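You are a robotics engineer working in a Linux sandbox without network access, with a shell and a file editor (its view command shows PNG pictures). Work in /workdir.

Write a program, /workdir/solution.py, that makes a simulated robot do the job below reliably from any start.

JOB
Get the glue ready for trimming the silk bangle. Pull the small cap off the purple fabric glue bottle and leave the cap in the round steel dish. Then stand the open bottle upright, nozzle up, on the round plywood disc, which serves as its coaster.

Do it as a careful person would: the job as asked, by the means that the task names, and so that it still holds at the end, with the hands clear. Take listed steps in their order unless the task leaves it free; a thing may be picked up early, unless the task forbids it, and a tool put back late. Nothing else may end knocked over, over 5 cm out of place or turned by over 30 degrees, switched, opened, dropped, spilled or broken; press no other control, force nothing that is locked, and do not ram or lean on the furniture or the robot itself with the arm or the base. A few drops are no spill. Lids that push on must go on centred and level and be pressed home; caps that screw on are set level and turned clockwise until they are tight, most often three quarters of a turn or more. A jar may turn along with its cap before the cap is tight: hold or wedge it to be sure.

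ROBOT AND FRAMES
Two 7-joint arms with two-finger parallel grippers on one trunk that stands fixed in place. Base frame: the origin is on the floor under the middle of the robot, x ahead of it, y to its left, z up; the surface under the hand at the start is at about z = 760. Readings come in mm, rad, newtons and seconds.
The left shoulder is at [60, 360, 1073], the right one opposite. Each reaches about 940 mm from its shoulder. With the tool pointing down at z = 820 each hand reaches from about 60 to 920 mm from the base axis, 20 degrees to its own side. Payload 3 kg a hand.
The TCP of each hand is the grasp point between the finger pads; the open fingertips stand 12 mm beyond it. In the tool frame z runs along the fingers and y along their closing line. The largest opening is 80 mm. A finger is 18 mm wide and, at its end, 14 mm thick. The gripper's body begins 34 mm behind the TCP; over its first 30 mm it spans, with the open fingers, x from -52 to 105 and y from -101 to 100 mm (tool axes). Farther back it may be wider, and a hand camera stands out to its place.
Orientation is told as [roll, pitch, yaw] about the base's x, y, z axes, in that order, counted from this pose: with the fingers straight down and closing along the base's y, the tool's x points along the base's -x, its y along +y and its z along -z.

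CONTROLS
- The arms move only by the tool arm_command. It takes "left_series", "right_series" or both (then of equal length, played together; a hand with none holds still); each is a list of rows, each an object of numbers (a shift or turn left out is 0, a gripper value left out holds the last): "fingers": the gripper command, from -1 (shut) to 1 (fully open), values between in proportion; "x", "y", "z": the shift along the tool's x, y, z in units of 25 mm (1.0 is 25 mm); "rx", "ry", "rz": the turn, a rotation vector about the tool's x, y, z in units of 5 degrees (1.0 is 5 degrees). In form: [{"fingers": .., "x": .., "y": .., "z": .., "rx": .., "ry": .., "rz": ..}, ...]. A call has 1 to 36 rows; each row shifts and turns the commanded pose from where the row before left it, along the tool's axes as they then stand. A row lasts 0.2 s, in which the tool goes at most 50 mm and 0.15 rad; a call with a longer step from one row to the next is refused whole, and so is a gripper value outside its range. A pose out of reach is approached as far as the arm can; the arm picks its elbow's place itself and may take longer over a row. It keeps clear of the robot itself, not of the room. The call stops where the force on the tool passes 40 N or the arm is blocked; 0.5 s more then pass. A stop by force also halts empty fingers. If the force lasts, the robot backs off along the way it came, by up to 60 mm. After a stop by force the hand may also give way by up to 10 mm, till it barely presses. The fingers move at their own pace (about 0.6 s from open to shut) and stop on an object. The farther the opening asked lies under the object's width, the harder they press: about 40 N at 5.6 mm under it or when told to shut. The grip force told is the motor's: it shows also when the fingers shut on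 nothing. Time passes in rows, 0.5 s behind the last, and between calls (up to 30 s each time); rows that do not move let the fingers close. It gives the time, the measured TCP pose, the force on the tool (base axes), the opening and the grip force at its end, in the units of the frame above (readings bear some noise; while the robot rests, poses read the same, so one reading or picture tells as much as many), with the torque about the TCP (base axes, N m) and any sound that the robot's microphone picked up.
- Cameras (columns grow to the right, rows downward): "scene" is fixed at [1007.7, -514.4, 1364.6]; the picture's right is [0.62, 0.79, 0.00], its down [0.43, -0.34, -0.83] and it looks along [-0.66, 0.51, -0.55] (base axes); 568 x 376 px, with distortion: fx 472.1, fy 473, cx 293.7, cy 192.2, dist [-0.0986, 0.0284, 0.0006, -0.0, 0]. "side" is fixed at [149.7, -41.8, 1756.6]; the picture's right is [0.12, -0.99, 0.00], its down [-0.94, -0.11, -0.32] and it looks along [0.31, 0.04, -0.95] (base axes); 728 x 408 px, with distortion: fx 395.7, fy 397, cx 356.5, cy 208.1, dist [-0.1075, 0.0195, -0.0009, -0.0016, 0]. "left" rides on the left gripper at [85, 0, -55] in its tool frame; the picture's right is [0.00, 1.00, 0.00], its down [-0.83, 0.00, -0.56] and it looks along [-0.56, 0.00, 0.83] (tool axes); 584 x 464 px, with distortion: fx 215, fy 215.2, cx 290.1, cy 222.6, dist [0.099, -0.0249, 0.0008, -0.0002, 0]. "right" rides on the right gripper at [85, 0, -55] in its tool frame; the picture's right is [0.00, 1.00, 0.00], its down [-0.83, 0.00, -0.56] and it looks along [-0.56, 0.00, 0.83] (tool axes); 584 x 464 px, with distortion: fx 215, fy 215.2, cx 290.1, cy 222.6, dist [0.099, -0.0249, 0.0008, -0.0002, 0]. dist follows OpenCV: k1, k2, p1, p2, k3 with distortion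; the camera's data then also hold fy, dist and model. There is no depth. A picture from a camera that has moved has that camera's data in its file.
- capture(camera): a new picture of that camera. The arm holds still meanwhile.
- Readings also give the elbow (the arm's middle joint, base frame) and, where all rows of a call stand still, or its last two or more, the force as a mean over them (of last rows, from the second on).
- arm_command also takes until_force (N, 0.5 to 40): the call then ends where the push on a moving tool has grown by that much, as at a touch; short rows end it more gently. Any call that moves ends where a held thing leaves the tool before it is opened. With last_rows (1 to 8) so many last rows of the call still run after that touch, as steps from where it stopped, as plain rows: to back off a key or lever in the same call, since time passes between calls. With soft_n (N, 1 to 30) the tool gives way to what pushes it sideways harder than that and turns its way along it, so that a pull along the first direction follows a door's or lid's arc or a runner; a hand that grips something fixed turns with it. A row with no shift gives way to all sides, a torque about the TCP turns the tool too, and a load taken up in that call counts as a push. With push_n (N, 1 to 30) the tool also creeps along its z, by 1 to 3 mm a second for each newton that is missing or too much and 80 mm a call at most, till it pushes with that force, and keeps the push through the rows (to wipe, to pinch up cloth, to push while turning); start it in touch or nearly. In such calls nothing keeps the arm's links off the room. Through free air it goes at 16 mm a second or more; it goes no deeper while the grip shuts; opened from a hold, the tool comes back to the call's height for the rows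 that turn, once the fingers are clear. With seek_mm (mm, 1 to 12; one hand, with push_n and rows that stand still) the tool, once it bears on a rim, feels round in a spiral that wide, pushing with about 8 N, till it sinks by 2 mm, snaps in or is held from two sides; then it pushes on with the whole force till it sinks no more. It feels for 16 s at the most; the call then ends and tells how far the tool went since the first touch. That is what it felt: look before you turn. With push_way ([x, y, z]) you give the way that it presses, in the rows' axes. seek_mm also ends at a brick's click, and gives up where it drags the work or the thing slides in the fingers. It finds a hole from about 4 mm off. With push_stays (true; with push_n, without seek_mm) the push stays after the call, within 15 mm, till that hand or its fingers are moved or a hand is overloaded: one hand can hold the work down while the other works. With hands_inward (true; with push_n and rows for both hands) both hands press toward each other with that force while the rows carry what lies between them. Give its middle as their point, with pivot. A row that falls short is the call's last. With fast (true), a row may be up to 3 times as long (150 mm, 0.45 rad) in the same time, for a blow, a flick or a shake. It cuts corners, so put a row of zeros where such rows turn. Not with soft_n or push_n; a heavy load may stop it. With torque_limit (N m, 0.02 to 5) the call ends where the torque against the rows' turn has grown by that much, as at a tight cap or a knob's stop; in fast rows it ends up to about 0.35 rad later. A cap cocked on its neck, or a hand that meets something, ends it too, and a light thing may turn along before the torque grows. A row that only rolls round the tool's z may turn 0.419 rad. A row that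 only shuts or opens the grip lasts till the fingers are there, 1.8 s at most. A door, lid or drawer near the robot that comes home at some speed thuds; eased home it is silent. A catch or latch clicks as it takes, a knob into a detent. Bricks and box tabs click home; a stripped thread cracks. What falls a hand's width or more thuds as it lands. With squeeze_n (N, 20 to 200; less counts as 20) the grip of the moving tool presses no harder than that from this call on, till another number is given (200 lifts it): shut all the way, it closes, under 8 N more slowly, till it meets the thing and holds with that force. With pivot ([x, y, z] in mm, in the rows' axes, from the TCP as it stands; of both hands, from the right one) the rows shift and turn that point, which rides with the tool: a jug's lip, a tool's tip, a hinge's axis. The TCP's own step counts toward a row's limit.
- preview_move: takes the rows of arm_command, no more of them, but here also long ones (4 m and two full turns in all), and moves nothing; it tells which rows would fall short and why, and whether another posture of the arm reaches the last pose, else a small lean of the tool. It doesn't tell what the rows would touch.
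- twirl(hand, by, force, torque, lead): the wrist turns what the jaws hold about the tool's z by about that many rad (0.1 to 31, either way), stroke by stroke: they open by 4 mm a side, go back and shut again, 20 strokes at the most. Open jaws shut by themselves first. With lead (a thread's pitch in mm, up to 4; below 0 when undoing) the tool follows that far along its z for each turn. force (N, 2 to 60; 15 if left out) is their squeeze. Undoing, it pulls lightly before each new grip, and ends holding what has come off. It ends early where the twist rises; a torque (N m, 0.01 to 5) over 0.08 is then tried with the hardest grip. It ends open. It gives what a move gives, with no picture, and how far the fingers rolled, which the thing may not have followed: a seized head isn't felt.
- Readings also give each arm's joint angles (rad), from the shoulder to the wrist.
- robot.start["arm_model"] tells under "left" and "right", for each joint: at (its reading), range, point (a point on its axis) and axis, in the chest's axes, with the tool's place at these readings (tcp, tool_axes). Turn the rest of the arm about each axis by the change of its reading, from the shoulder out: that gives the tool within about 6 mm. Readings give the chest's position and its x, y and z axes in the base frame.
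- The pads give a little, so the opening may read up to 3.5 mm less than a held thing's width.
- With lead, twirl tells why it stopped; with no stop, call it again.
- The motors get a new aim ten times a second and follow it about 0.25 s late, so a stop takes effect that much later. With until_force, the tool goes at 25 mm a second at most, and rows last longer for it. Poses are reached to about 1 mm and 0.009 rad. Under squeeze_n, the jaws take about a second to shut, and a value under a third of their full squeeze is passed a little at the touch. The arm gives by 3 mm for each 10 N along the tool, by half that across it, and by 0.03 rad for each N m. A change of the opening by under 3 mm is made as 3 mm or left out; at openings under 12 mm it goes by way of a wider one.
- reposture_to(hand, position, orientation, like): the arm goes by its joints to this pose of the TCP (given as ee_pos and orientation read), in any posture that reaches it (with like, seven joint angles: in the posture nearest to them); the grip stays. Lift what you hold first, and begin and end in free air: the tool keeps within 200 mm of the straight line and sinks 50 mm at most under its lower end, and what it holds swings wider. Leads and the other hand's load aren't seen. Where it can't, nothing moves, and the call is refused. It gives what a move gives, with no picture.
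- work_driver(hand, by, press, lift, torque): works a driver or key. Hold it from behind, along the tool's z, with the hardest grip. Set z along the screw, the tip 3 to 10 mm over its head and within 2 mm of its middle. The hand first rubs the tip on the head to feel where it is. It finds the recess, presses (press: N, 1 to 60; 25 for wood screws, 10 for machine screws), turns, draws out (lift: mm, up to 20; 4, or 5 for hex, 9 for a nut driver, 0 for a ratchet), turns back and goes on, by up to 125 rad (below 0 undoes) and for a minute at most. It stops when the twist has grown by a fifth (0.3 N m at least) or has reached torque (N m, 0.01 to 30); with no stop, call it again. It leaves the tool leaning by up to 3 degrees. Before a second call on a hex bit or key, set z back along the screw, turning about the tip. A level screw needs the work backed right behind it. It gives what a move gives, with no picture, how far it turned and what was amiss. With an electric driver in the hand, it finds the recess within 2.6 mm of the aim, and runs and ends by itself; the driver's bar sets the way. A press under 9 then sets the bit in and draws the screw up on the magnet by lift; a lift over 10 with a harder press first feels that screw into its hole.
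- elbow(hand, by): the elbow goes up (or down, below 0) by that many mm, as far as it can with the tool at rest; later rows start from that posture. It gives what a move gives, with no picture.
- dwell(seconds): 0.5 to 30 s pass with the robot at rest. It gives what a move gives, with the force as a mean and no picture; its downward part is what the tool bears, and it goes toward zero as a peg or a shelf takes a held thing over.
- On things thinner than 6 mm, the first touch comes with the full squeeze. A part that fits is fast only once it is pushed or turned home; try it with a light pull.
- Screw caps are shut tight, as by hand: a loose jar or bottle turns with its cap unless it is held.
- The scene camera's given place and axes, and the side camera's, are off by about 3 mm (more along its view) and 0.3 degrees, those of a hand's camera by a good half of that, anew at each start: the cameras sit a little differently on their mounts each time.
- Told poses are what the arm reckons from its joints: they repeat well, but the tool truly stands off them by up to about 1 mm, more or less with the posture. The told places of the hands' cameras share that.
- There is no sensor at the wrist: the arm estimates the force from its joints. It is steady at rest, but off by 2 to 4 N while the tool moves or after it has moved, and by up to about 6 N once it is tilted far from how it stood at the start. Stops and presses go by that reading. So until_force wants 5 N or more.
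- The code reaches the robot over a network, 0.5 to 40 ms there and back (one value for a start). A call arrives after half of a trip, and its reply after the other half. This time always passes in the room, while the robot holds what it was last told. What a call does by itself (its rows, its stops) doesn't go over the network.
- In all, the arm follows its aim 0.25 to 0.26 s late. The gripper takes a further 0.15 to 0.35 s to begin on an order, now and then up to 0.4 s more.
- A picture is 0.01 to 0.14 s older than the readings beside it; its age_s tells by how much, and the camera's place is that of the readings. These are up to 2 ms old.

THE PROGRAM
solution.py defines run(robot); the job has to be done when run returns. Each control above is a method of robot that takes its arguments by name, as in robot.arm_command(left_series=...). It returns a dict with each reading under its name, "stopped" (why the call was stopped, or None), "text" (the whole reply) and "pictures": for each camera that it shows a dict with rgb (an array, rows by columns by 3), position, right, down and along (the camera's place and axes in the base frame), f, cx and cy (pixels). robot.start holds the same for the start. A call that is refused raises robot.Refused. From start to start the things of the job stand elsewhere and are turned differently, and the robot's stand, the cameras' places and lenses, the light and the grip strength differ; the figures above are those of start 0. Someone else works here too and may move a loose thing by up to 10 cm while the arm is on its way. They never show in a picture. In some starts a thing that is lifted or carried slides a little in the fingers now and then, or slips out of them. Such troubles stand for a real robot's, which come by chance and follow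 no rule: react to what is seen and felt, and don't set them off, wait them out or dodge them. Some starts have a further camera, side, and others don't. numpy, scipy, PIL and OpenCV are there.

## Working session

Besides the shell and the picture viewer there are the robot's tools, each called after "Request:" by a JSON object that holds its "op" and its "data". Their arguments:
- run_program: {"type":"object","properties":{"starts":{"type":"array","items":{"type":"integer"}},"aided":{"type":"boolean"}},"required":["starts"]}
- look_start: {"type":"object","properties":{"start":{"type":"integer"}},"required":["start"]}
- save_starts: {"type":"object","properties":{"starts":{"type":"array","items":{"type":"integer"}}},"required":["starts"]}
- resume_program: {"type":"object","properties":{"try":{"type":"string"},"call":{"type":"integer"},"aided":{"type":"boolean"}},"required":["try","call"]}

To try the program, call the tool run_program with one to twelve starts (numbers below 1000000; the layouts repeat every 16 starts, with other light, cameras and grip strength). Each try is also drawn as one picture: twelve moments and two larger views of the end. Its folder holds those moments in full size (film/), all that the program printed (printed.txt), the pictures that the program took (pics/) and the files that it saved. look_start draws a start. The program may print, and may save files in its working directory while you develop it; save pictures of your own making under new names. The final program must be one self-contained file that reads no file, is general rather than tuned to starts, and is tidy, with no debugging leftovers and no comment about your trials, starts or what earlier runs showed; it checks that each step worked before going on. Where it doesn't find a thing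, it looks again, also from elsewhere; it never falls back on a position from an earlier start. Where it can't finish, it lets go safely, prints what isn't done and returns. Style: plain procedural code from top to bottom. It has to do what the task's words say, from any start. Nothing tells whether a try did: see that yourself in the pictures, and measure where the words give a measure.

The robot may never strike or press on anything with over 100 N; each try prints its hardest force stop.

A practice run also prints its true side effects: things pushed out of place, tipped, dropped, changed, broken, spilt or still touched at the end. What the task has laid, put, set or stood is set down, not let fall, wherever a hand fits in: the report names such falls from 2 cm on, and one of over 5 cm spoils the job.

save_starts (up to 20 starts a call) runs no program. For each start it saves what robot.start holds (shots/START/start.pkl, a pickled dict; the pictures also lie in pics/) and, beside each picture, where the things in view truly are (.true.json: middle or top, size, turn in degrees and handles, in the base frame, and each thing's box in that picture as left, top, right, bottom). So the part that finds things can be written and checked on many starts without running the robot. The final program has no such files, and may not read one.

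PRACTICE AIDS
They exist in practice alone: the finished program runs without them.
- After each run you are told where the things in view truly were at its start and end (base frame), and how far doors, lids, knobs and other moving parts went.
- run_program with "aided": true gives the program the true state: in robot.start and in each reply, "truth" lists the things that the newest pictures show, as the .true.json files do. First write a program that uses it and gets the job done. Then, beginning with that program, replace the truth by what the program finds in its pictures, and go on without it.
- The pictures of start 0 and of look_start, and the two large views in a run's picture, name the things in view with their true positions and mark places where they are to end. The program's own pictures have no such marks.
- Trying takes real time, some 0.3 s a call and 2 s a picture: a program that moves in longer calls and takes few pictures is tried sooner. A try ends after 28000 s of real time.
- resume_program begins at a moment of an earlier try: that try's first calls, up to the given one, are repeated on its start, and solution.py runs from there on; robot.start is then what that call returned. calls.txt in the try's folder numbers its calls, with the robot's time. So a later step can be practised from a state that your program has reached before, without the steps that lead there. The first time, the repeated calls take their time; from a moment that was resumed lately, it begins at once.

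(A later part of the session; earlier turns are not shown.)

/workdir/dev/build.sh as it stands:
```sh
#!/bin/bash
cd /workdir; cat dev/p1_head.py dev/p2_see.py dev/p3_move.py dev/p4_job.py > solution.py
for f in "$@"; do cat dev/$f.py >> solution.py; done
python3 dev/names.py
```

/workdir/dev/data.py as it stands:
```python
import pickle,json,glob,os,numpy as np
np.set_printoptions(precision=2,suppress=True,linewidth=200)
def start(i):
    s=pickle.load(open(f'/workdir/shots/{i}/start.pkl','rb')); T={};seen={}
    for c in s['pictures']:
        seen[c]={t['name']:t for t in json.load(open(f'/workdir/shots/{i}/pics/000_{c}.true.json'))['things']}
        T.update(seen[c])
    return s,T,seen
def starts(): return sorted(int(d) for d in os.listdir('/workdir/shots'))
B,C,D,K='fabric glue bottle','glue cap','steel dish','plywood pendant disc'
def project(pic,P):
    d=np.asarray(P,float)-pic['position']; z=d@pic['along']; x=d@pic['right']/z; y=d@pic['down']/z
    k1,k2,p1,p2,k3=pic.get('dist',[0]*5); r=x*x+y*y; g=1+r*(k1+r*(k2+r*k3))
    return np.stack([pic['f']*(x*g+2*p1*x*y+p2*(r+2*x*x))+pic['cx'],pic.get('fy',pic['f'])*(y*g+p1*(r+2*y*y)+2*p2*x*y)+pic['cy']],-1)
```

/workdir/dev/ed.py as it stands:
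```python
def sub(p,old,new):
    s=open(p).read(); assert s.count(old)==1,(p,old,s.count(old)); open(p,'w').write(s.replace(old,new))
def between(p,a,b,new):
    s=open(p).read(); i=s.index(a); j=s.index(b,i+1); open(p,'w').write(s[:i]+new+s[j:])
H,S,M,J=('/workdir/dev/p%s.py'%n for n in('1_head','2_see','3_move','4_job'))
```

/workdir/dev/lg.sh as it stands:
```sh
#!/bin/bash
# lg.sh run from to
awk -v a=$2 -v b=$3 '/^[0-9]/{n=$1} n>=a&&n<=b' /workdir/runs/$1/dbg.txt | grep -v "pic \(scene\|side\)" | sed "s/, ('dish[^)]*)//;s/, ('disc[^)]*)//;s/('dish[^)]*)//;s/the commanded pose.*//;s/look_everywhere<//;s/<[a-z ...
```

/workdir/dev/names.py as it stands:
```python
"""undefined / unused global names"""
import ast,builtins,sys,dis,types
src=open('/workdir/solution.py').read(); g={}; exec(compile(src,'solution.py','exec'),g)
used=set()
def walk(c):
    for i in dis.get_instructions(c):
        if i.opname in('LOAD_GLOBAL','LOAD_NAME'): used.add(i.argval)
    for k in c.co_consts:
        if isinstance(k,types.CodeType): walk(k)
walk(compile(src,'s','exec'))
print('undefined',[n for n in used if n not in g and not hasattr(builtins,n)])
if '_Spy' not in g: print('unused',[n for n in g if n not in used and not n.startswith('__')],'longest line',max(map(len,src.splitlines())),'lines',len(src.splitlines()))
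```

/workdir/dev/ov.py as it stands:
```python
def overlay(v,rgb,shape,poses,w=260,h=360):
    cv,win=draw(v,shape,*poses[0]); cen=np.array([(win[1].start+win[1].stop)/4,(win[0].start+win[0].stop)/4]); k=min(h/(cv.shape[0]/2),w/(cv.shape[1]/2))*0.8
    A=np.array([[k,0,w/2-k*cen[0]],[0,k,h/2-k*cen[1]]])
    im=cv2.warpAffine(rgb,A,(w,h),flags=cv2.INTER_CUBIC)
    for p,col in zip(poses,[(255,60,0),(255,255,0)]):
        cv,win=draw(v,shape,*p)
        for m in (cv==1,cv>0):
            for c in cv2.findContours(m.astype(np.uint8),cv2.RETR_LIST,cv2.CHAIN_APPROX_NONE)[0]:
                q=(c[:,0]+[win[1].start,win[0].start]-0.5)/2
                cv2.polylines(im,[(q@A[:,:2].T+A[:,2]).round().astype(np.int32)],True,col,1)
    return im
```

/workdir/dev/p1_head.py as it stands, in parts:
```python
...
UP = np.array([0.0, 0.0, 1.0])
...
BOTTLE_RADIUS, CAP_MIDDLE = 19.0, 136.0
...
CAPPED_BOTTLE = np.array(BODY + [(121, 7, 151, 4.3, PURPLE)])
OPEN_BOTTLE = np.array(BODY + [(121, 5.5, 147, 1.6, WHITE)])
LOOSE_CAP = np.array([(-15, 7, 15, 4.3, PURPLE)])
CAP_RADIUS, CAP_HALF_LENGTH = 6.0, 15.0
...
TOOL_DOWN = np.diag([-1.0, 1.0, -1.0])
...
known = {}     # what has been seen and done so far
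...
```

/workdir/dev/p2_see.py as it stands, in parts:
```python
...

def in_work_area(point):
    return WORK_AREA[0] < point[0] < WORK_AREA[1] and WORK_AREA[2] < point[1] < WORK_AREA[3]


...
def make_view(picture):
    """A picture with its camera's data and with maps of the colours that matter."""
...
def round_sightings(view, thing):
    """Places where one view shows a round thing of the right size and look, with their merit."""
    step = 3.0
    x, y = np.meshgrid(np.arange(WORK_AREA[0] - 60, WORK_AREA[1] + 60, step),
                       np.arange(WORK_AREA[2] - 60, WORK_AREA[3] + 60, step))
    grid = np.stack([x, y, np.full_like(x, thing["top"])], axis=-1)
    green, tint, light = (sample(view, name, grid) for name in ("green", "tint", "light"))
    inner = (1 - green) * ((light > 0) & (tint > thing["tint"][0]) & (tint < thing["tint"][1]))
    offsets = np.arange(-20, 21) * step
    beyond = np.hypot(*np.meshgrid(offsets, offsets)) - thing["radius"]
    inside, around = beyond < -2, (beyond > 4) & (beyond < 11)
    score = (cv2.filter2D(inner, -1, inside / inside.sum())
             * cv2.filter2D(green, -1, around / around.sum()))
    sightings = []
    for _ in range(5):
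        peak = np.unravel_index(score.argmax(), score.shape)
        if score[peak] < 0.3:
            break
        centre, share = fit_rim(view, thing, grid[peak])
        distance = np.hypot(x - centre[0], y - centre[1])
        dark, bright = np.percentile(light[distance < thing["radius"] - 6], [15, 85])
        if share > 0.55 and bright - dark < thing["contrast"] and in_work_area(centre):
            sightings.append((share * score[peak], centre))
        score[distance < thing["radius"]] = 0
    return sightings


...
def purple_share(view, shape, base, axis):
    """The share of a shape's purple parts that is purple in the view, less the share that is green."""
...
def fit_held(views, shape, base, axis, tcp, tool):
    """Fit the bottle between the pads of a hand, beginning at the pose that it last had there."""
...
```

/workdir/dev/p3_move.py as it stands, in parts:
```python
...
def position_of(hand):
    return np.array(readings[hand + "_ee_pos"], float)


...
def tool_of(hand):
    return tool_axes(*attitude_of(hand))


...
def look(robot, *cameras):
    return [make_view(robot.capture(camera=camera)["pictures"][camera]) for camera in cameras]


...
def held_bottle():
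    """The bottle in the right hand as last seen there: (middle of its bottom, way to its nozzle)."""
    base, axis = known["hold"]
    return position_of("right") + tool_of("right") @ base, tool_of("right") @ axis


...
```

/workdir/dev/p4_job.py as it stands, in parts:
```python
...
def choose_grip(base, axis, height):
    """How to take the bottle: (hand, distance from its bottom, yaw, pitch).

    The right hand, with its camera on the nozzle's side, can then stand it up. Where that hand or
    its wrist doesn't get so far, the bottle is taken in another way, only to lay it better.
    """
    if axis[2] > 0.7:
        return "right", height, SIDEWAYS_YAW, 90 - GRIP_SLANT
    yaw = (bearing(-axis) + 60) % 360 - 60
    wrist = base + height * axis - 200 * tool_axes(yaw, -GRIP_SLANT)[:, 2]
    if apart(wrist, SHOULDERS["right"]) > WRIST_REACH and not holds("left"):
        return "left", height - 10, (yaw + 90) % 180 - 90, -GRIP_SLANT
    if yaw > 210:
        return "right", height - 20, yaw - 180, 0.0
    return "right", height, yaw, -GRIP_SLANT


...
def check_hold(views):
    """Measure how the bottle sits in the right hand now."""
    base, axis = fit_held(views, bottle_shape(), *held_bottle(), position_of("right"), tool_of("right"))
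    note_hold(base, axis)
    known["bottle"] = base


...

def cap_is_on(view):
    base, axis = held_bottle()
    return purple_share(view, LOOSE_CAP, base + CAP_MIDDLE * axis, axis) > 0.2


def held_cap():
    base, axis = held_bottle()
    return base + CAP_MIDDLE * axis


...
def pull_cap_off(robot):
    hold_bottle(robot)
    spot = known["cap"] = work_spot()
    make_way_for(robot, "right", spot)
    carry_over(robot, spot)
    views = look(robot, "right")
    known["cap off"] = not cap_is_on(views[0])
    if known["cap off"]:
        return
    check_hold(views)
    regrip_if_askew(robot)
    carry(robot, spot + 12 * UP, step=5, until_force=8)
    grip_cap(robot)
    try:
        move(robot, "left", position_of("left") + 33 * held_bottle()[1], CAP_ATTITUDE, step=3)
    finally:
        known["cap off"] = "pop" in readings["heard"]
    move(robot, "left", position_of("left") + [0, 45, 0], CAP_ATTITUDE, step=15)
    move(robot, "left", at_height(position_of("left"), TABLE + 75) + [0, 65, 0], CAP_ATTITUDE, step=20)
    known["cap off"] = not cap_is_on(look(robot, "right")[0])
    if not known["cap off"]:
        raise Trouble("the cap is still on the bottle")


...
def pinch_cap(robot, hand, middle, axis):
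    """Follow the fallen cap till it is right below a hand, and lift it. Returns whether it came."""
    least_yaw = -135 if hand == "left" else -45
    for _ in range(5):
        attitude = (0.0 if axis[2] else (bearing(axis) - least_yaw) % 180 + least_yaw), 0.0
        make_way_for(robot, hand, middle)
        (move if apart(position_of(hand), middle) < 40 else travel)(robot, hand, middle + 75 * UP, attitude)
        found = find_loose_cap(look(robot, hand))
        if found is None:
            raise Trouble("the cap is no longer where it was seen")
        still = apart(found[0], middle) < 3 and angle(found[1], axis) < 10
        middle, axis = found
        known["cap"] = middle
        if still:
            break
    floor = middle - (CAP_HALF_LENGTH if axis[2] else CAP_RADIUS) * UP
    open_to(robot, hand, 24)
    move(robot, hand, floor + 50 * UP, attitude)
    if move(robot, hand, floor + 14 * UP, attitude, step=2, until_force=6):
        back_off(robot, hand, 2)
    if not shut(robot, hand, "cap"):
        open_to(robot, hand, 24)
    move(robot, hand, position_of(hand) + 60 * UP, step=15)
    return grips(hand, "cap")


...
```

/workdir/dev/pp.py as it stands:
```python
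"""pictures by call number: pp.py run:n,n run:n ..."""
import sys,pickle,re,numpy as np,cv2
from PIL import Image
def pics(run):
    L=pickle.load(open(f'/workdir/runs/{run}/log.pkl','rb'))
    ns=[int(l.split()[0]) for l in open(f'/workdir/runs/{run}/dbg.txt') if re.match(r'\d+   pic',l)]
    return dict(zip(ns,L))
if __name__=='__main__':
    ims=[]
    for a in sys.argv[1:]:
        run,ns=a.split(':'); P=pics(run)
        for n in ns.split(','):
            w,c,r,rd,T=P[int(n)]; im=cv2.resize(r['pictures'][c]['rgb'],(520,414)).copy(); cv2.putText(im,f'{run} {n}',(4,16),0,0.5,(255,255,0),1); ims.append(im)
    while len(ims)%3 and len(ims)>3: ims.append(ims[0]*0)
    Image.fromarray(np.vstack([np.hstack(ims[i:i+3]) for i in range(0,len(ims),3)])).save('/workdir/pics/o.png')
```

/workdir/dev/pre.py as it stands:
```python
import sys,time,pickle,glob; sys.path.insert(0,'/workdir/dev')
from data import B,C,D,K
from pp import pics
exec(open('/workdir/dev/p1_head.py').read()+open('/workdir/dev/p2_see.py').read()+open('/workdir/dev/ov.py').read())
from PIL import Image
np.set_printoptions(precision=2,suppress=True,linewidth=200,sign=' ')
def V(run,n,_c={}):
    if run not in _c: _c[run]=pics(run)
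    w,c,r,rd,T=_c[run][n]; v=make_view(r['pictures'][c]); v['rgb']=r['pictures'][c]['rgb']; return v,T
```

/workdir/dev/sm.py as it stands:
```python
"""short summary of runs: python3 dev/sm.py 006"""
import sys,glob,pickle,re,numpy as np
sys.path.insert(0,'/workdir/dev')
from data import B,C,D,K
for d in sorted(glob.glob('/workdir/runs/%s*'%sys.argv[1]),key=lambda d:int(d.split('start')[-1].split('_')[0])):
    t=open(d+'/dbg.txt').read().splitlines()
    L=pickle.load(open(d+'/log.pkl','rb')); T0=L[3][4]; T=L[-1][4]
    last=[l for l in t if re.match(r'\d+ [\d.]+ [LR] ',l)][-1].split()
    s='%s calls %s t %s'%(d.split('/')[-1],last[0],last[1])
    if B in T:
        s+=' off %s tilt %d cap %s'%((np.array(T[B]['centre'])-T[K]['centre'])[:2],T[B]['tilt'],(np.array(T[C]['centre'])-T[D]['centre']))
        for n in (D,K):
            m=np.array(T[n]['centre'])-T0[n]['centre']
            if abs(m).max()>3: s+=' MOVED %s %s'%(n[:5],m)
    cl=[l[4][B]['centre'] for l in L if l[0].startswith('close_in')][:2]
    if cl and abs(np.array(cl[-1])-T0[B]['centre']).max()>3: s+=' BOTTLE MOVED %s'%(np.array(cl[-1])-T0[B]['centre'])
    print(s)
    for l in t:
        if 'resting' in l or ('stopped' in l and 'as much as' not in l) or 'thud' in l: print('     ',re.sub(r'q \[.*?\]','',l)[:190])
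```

```bash
cd /workdir; python3 - <<'E'
exec(open('/workdir/dev/ed.py').read())
sub(S,'def in_work_area','''def is_steep(axis):
    return abs(axis[2]) > 0.7


def in_work_area''')
sub(J,'    if axis[2] > 0.7:','    if is_steep(axis):')
sub(J,'attitude = (0.0 if axis[2] else','attitude = (0.0 if is_steep(axis) else')
sub(J,'(CAP_HALF_LENGTH if axis[2] else CAP_RADIUS)','(CAP_HALF_LENGTH if is_steep(axis) else CAP_RADIUS)')
E
python3 dev/sm.py 011 | cut -c1-130; dev/lg.sh 011_start40 170 185 | sed 's/q \[[^]]*\]//' ; dev/lg.sh 011_start46 55 82| sed 's/q \[[^]]*\]//'
```

```text
011_start33 calls 75 t 105.3 off [ 1. -2.] tilt 0 cap [-1. -1. -4.]
          resting off [ 0.3 -0.2  0.4] [1.  0.4]
011_start36 calls 72 t 95.0 off [ 1. -1.] tilt 0 cap [-4. -1. -4.]
          resting off [ 0.5 -0.4  0.6] [1.  1.5]
011_start38 calls 116 t 159.4 off [ 1. -2.] tilt 0 cap [-3. -3. -4.]
      23 30.0 R carry<hold_bottle [530, -99, 872] [0, 52, -64] F [0, 0, 0] w 80.0 22.9  thud stopped in row 16 (right hand): the h
      42 55.5 R hold_bottle<pull_cap_off [502, -55, 828] [0, -12, -56] F [0, -1, 1] w 80.0 5.6   stopped in row 5 (right hand): th
          resting off [-1.9  4.4  0.8] [ 1.4 -1.9]
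          resting off [-1.6  1.9  0.9] [ 1.5 -2.3]
011_start39 calls 76 t 100.9 off [ 2. -1.] tilt 0 cap [-5. -4. -4.]
          resting off [-3.2  4.7  0.5] [1.5 0.1]
          resting off [ 2.6 -1.4  0.3] [0.1 0.9]
011_start40 calls 185 t 247.8 off [ 2. -6.] tilt 0 cap [-1.  0.  6.]
      21 22.4 R hold_bottle<pull_cap_off [677, 102, 822] [0, -12, 3] F [0, 0, -1] w 79.9 29.0   stopped in row 5 (right hand): the
      42 54.6 R carry<hold_bottle [470, 30, 880] [1, 63, -74] F [1, -2, 4] w 79.9 7.7   stopped in row 19 (right hand): the held t
      62 81.2 R carry<carry_over [470, 30, 890] [2, 78, -88] F [0, -4, 3] w 79.9 29.0   stopped in row 4 (right hand): the held th
      98 131.1 L pull_cap_off [470, 117, 867] [0, 65, 90] F [-1, -2, 0] w 0.0 37.9  thud stopped in row 5 (left hand): the held th
      119 163.9 L locate_dish<set_cap_down [524, 219, 826] [0, 0, 0] F [-3, 0, -2] w 0.0 37.9   stopped in row 5 (left hand): the 
      137 188.7 L pinch_cap<pick_up_cap [498, 163, 832] [0, 0, 0] F [-1, -1, 1] w 0.2 37.9   stopped in row 5 (left hand): the hel
          resting off [-0.1 -2.2  0.8] [0.6 2.2]
011_start43 calls 133 t 178.2 off [1. 1.] tilt 0 cap [ 1. -1. -4.]
      23 31.3 R carry<hold_bottle [529, -56, 889] [0, 77, -90] F [2, 0, -4] w 80.0 21.8   stopped in row 24 (right hand): the held
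      42 56.1 R carry<carry_over [529, -54, 888] [1, 78, -89] F [0, 1, -4] w 80.0 28.1   stopped in row 5 (right hand): the held t
      92 125.7 R carry<carry_over [522, 42, 892] [2, 78, -88] F [1, 0, -4] w 22.3 0.0   stopped in row 4 (right hand): the held th
          resting off [-0.1  1.   0.3] [0.9 0.3]
011_start45 calls 73 t 98.9 off [-1.  1.] tilt 0 cap [-3.  1. -4.]
          resting off [-1.7  1.5  0.4] [1.1 0.7]
011_start46 calls 123 t 154.9 off [0. 0.] tilt 0 cap [ 2.  0. -4.]
      25 33.4 R carry<pull_cap_off [496, -7, 875] [2, 79, -88] F [2, -1, 8] w 80.0 22.0   stopped in row 5 (right hand): the held 
      52 62.0 R carry<carry_over [496, -165, 890] [0, 78, -90] F [2, -1, -1] w 80.0 0.0   stopped in row 6 (right hand): the held 
          resting off [-0.4  0.2  0.4] [1.3 0.3]
170 233.7 L travel [558, 72, 924] [0, -30, -65] F [-2, 0, -1] w 79.9 37.9   
171   pic left bring_bottle_over_disc [('ttle', [607, -34, 885], 0), (' cap', [557, 292, 782], 0)]
172   pic right bring_bottle_over_disc [('ttle', [607, -34, 885], 0), (' cap', [557, 292, 782], 0)]
    hold h=81.5 slant=12.6 err [-1.   1.9 -1.8] tilt 0.8/0
173 235.7 R carry [608, -31, 860] [-1, 78, -91] F [1, -2, 3] w 79.9 37.9   
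174   pic left bring_bottle_over_disc [('ttle', [608, -31, 853], 0), (' cap', [557, 292, 782], 0)]
175   pic right bring_bottle_over_disc [('ttle', [608, -31, 853], 0)]
    hold h=81.4 slant=15.0 err [-2.   3.1 -1.6] tilt 2.6/0
176 237.0 R carry [609, -33, 855] [0, 75, -89] F [1, -1, 2] w 79.9 37.9   
177 239.8 R carry [609, -32, 843] [0, 75, -89] F [1, -2, 3] w 79.9 37.9   stopped in row 11 (right hand): the force on the tool changed by as much as was asked; 
178   pic left centre_bottle_on_disc [('ttle', [609, -33, 837], 3)]
    resting off [-0.1 -2.2  0.8] [0.6 2.2]
179 241.2 R open_to [609, -32, 843] [0, 75, -89] F [2, -2, 3] w 79.9 69.8   
180 242.7 R back_off [609, -81, 856] [0, 75, -90] F [1, -1, 3] w 79.9 69.8   
181 244.3 R release_bottle [609, -129, 909] [0, 75, -89] F [1, -1, 2] w 79.9 69.8   
182   pic left stand_bottle_on_disc [('ttle', [609, -37, 836], 0), (' cap', [557, 292, 782], 0)]
183   pic right stand_bottle_on_disc [('ttle', [609, -37, 836], 0), (' cap', [557, 292, 782], 0)]
184 246.1 L withdraw [558, 132, 1010] [0, -30, -65] F [-3, -1, 1] w 79.9 69.8   
185 247.8 R withdraw [609, -149, 1010] [0, 75, -89] F [2, -2, 3] w 79.9 69.8   
55 67.4 R back_off [496, -243, 906] [0, 78, -90] F [0, 0, -1] w 80.0 60.1   
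56 68.7 R open_to [496, -243, 906] [0, 78, -90] F [0, 0, -1] w 80.0 80.0   
58   pic right search [('ttle', [494, -83, 833], 0), (' cap', [494, -83, 896], 0)]
59   pic left search [('ttle', [494, -83, 833], 0), (' cap', [494, -83, 896], 0)]
61 71.9 R rise [496, -243, 1009] [0, 78, -90] F [0, 1, 1] w 80.0 80.0   
62 73.0 R travel [495, -215, 1011] [0, 78, -90] F [1, 0, -1] w 80.0 80.0   
63 74.9 R travel [494, -214, 867] [0, 78, -90] F [0, 0, 0] w 80.0 80.0   
64   pic right close_in_on_bottle [('ttle', [494, -83, 833], 0), (' cap', [494, -83, 896], 0)]
65 76.7 R close_in_on_bottle [495, -150, 853] [-1, 78, -91] F [1, 0, 1] w 80.0 80.0   
66   pic right close_in_on_bottle [('ttle', [494, -83, 833], 0), (' cap', [494, -83, 896], 0)]
67 78.2 R open_to [495, -150, 853] [-1, 78, -91] F [1, 0, 1] w 80.0 60.1   
68 79.3 R grip_bottle [496, -130, 850] [0, 78, -90] F [1, 0, -1] w 80.0 60.1   
69 83.4 R grip_bottle [496, -86, 840] [0, 78, -90] F [1, -2, 0] w 80.0 60.1   
70 85.1 R shut [496, -86, 840] [1, 78, -89] F [1, -2, 0] w 80.0 38.1   
    hold h=79.3 slant=12.1 err [-1.  -2.5  1. ] tilt 0.0/1
71   pic right leave_cap_in_dish [('ttle', [496, -83, 833], 1), (' cap', [496, -83, 896], 1)]
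72 dwell
73 88.9 R carry [495, -86, 889] [1, 78, -89] F [0, 0, 0] w 80.0 38.1   
74 90.4 R carry [497, -10, 889] [1, 78, -89] F [0, 0, -1] w 80.0 38.1   
75   pic right pull_cap_off [('ttle', [497, -7, 883], 1), (' cap', [497, -7, 945], 1)]
    hold h=79.1 slant=11.9 err [ 0.5 -2.4  0.3] tilt 0.6/1
76 93.0 R carry [495, -11, 851] [-3, 78, -93] F [0, -1, 1] w 80.0 38.1   
77 97.7 L grip_cap [497, 108, 963] [0, 65, 90] F [-2, -2, 1] w 80.0 38.1   
78   pic left grip_cap [('ttle', [495, -8, 845], 1), (' cap', [496, -8, 907], 1)]
79   pic right grip_cap [('ttle', [495, -8, 845], 1), (' cap', [496, -8, 907], 1)]
    hold h=80.2 slant=10.9 err [ 1.3 -1.8 -0.8] tilt 1.8/1
80 99.0 R carry [494, -13, 851] [0, 79, -91] F [0, 1, -1] w 80.0 38.1   
81 100.3 L open_to [497, 108, 963] [0, 65, 90] F [-2, -2, 1] w 36.0 38.1   
82 101.9 L grip_cap [496, 33, 928] [0, 65, 90] F [-1, -1, 0] w 36.0 38.1   
```

```bash
cd /workdir; dev/lg.sh 011_start46 24 54| sed 's/q \[[^]]*\]//'; grep "pic right" runs/011_start46/dbg.txt | grep pull_cap_off | cut -c1-40
```

```text
24   pic right pull_cap_off [('ttle', [496, -10, 885], 1), (' cap', [497, -10, 947], 1)]
    hold h=77.2 slant=11.8 err [ 0.9 -2.6  0.2] tilt 1.2/1
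25 33.4 R carry [496, -7, 875] [2, 79, -88] F [2, -1, 8] w 80.0 22.0   stopped in row 5 (right hand): the held thing left the tool; 
26 dwell
27 37.1 R open_to [496, -7, 875] [1, 79, -89] F [1, -1, 0] w 80.0 60.1   
28 38.8 R back_off [495, -86, 888] [1, 79, -89] F [0, 1, 0] w 80.0 60.1   
29 40.1 R open_to [495, -85, 889] [3, 78, -87] F [0, 0, 0] w 80.0 80.0   
31   pic right search [('ttle', [496, -10, 833], 0), (' cap', [496, -10, 896], 0)]
32   pic left search [('ttle', [496, -10, 833], 0), (' cap', [496, -10, 896], 0)]
34 43.5 R rise [496, -86, 1010] [1, 78, -89] F [-1, 0, 0] w 80.0 80.0   
35 44.9 R travel [497, -140, 1010] [1, 78, -89] F [0, 0, 1] w 80.0 80.0   
36 46.8 R travel [497, -140, 867] [1, 78, -89] F [1, 1, 1] w 80.0 80.0   
37   pic right close_in_on_bottle [('ttle', [496, -10, 833], 0), (' cap', [496, -10, 896], 0)]
38 48.5 R close_in_on_bottle [497, -76, 854] [-1, 78, -91] F [2, 0, 1] w 80.0 80.0   
39   pic right close_in_on_bottle [('ttle', [496, -10, 833], 0), (' cap', [496, -10, 896], 0)]
40 50.1 R open_to [497, -76, 854] [-1, 78, -91] F [2, 0, 1] w 80.0 60.1   
41 51.2 R grip_bottle [497, -56, 849] [-1, 78, -91] F [0, -1, 0] w 80.0 60.1   
42 55.1 R grip_bottle [497, -12, 840] [1, 78, -89] F [0, 0, 0] w 80.0 60.1   
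43 57.1 R shut [497, -12, 840] [1, 78, -89] F [0, 0, 0] w 80.0 38.1   
    hold h=78.9 slant=12.0 err [ 0.  -2.3  1. ] tilt 0.0/0
44 58.8 R carry [498, -13, 888] [-1, 78, -91] F [0, 1, -1] w 80.0 38.1   
45 59.9 R carry [496, -8, 890] [-1, 78, -91] F [1, 0, -1] w 80.0 38.1   
46   pic right pull_cap_off [('ttle', [495, -5, 859], 1), (' cap', [496, -5, 921], 1)]
47   pic right leave_cap_in_dish [('ttle', [495, -5, 859], 1), (' cap', [496, -5, 921], 1)]
49   pic right search [('ttle', [495, -5, 859], 1), (' cap', [496, -5, 921], 1)]
50   pic left search [('ttle', [495, -5, 859], 1), (' cap', [496, -5, 921], 1)]
52 62.0 R carry [496, -165, 890] [0, 78, -90] F [2, -1, -1] w 80.0 0.0   stopped in row 6 (right hand): the held thing left the tool; 
53 dwell
54 65.5 R open_to [497, -165, 890] [0, 78, -90] F [1, 0, 0] w 80.0 60.1   
24   pic right pull_cap_off [('ttle', [4
46   pic right pull_cap_off [('ttle', [4
75   pic right pull_cap_off [('ttle', [4
79   pic right grip_cap<pull_cap_off [('
84   pic right grip_cap<pull_cap_off [('
91   pic right pull_cap_off [('ttle', [4
```

```bash
cd /workdir; cat > dev/t9.py <<'E'
exec(open('/workdir/dev/pre.py').read())
import os
from multiprocessing import Pool
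cv2.setNumThreads(1)
def items():
  for d in sorted(glob.glob('/workdir/runs/0*')):
    run=os.path.basename(d)
    if not os.path.exists(d+'/log.pkl') or run<'006' or run[:3]=='009': continue
    P=pics(run)
    for n,(w,c,r,rd,T) in P.items():
        if c=='right' and 32<rd['right_grip_width']<43 and rd['right_orientation'][1]>1 and not w.startswith('search') and 'look_every' not in w:
            yield run,n,w,r['pictures'][c],rd,T
def job(it):
    run,n,w,p,rd,T=it; v=make_view(p)
    P=np.array(rd['right_ee_pos']);R=Rotation.from_euler('xyz',rd['right_orientation']).as_matrix()@TOOL_DOWN
    tb=np.array(T[B]['centre'],float); capped=C in T and np.linalg.norm(np.array(T[C]['centre'])-tb-63*UP)<14
    trueh=P[2]-tb[2]+73
    out=[]
    for h in (trueh,trueh-15,trueh-28,trueh+10):
        ph=np.radians(12); ax=R@[np.cos(ph),0,-np.sin(ph)]; base=P-h*ax
        b,a=fit_held([v],CAPPED_BOTTLE if capped else OPEN_BOTTLE,base,ax,P,R)
        b2,a2=fit_held([v],OPEN_BOTTLE if capped else CAPPED_BOTTLE,base,ax,P,R)
        out.append((np.linalg.norm(b+73*a-tb),purple_share(v,LOOSE_CAP,b+136*a,a),np.linalg.norm(b2+73*a2-tb),purple_share(v,LOOSE_CAP,b2+136*a2,a2)))
    return run,n,capped,trueh,T[B]['tilt'],np.array(out)
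if __name__=='__main__':
    its=list(items()); its=[i for k,i in enumerate(its) if k%3==0 or abs(i[4]['right_ee_pos'][2]-i[5][B]['centre'][2]+73-79)>5]
    with Pool(4) as Pl: R=Pl.map(job,its,4)
    for cap in (True,False):
        A=np.array([r[5] for r in R if r[2]==cap]); print('capped',cap,len(A))
        for k in range(4): print('  start',k,'err',np.percentile(A[:,k,0],[50,90,100]),'share',np.percentile(A[:,k,1],[0,5,95,100]),'| wrong shape err',np.percentile(A[:,k,2],[50,90,100]),np.percentile(A[:,k,3],[0,5,95,100]))
    for r in R:
        if abs(r[3]-79)>8: print(r[:5],r[5][:,0],r[5][:,1])
E
time python3 dev/t9.py
```

```text
capped True 36
  start 0 err [ 2.63  4.1   4.98] share [ 0.78  0.79  0.97  0.98] | wrong shape err [  3.7  30.   33.5] [-0.05  0.29  0.95  0.97]
  start 1 err [ 2.64  4.12  4.96] share [ 0.78  0.79  0.97  0.98] | wrong shape err [  4.22  19.89  31.36] [-0.01  0.13  0.95  0.96]
  start 2 err [ 2.6   4.36  5.59] share [ 0.77  0.79  0.97  0.98] | wrong shape err [  3.87  24.49  48.16] [-1.   -0.33  0.94  0.97]
  start 3 err [ 2.62  4.09  4.95] share [ 0.78  0.79  0.97  0.97] | wrong shape err [ 16.55  31.28  38.11] [ 0.11  0.26  0.91  0.95]
capped False 41
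  start 0 err [  2.91   5.77  20.65] share [-0.6  -0.5  -0.21 -0.17] | wrong shape err [ 14.51  24.02  30.02] [-0.42 -0.3  -0.05 -0.03]
  start 1 err [ 3.02  5.6   8.45] share [-0.62 -0.53 -0.21 -0.17] | wrong shape err [ 12.36  22.69  27.76] [-0.52 -0.38 -0.06 -0.05]
  start 2 err [  3.38   6.05  12.88] share [-0.62 -0.56 -0.21 -0.17] | wrong shape err [ 12.3   23.54  33.96] [-0.66 -0.45 -0.11 -0.1 ]
  start 3 err [  2.92   5.43  21.74] share [-0.6  -0.5  -0.21 -0.17] | wrong shape err [ 14.5   24.4   30.27] [-0.43 -0.27 -0.04 -0.03]
('008_start26', 174, np.False_, np.float64(95.20000000000005), 0) [ 4.98  5.    3.99  5.43] [-0.37 -0.36 -0.34 -0.37]
('011_start46', 46, np.True_, np.float64(103.70000000000005), 1) [ 2.74  2.76  2.67  2.76] [ 0.86  0.85  0.86  0.86]
('011_start46', 47, np.True_, np.float64(103.70000000000005), 1) [ 2.73  2.7   2.78  2.64] [ 0.86  0.86  0.85  0.86]
real	0m39.364s
user	1m14.226s
sys	0m1.639s
```

```bash
cd /workdir; python3 - <<'E'
exec(open('/workdir/dev/ed.py').read())
between(J,'def cap_is_on','def held_cap','''def cap_is_on(robot):
    """Whether the right hand's camera shows the cap on the held bottle, however far that slid."""
    view = look(robot, "right")[0]
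    base, axis = fit_held([view], CAPPED_BOTTLE, *held_bottle(), position_of("right"), tool_of("right"))
    return purple_share(view, LOOSE_CAP, base + CAP_MIDDLE * axis, axis) > 0.4


''')
sub(J,'''    views = look(robot, "right")
    known["cap off"] = not cap_is_on(views[0])
    if known["cap off"]:
        return
    check_hold(views)
''','''    known["cap off"] = not cap_is_on(robot)
    if known["cap off"]:
        return
    check_hold(look(robot, "right"))
''')
s=open(J).read().replace('cap_is_on(look(robot, "right")[0])','cap_is_on(robot)'); open(J,'w').write(s)
E
grep -n cap_is_on dev/p4_job.py
cat > /tmp/a.py <<'E'
import glob,re,collections,numpy as np
D=collections.defaultdict(list)
for f in sorted(glob.glob('/workdir/runs/0*/dbg.txt')):
    if f.split('/')[-2]<'007': continue
    L=open(f).read().splitlines(); prev=None;k=0
    for i,l in enumerate(L):
        m=re.match(r'\s+hold h=([\d.]+) slant=([-\d.]+) err.* tilt ([\d.]+)/(\d+)',l)
        if m:
            w=L[i-1].split()[3].split('<')[0]
            if ' pic ' in L[i-1]:
                k=k+1 if w==pw else 0
                D[w,min(k,1)].append((float(m[2])-prev,float(m[3]),int(m[4]),float(m[2])))
            prev=float(m[2]); pw=w
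for k,v in D.items():
    v=np.array(v); print(k,len(v),'dslant mean %.1f sd %.1f max %.1f'%(v[:,0].mean(),v[:,0].std(),abs(v[:,0]).max()),'slant %.1f sd %.1f'%(v[:,3].mean(),v[:,3].std()),'true tilt',collections.Counter(v[:,2].astype(int).tolist()))
E
python3 /tmp/a.py; grep -h "pic left centre_bottle" runs/0{07,08,10,11}*/dbg.txt | grep -o "('ttle[^)]*)" | awk '{print $NF}' | sort | uniq -c
```

```text
161:def cap_is_on(robot):
195:    known["cap off"] = not cap_is_on(robot)
208:    known["cap off"] = not cap_is_on(robot)
324:    if not holds("left") and cap_is_on(robot):
421:        known["cap off"] = holds("right") and not cap_is_on(robot)
('pull_cap_off', 0) 26 dslant mean 0.6 sd 1.2 max 4.8 slant 12.7 sd 1.4 true tilt Counter({1: 13, 0: 10, 4: 2, 3: 1})
('pull_cap_off', 1) 9 dslant mean -0.2 sd 0.2 max 0.6 slant 11.6 sd 0.4 true tilt Counter({1: 6, 0: 3})
('bring_bottle_over_disc', 0) 23 dslant mean 0.7 sd 1.5 max 3.7 slant 12.8 sd 1.8 true tilt Counter({1: 14, 0: 8, 2: 1})
('bring_bottle_over_disc', 1) 24 dslant mean 0.1 sd 0.9 max 2.4 slant 12.7 sd 1.8 true tilt Counter({1: 11, 2: 6, 0: 5, 3: 2})
('grip_cap', 0) 21 dslant mean -0.7 sd 0.2 max 1.1 slant 12.2 sd 1.6 true tilt Counter({1: 13, 0: 8})
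('grip_cap', 1) 21 dslant mean 0.1 sd 0.2 max 0.6 slant 12.3 sd 1.6 true tilt Counter({1: 15, 0: 5, 2: 1})
      4 0)
     17 1)
      5 2)
      2 3)
```

```bash
cd /workdir; python3 - <<'E'
exec(open('/workdir/dev/ed.py').read())
sub(S,'''        dark, bright = np.percentile(light[distance < thing["radius"] - 6], [15, 85])
        if share > 0.55 and bright - dark < thing["contrast"] and in_work_area(centre):
            sightings.append((share * score[peak], centre))
''','''        if share > 0.55 and in_work_area(centre):
            dark, bright = np.percentile(light[distance < thing["radius"] - 6], [15, 85])
            if bright - dark < thing["contrast"]:
                sightings.append((share * score[peak], centre))
''')
E
dev/build.sh dbg
```

```text
undefined ['HOOK']
```

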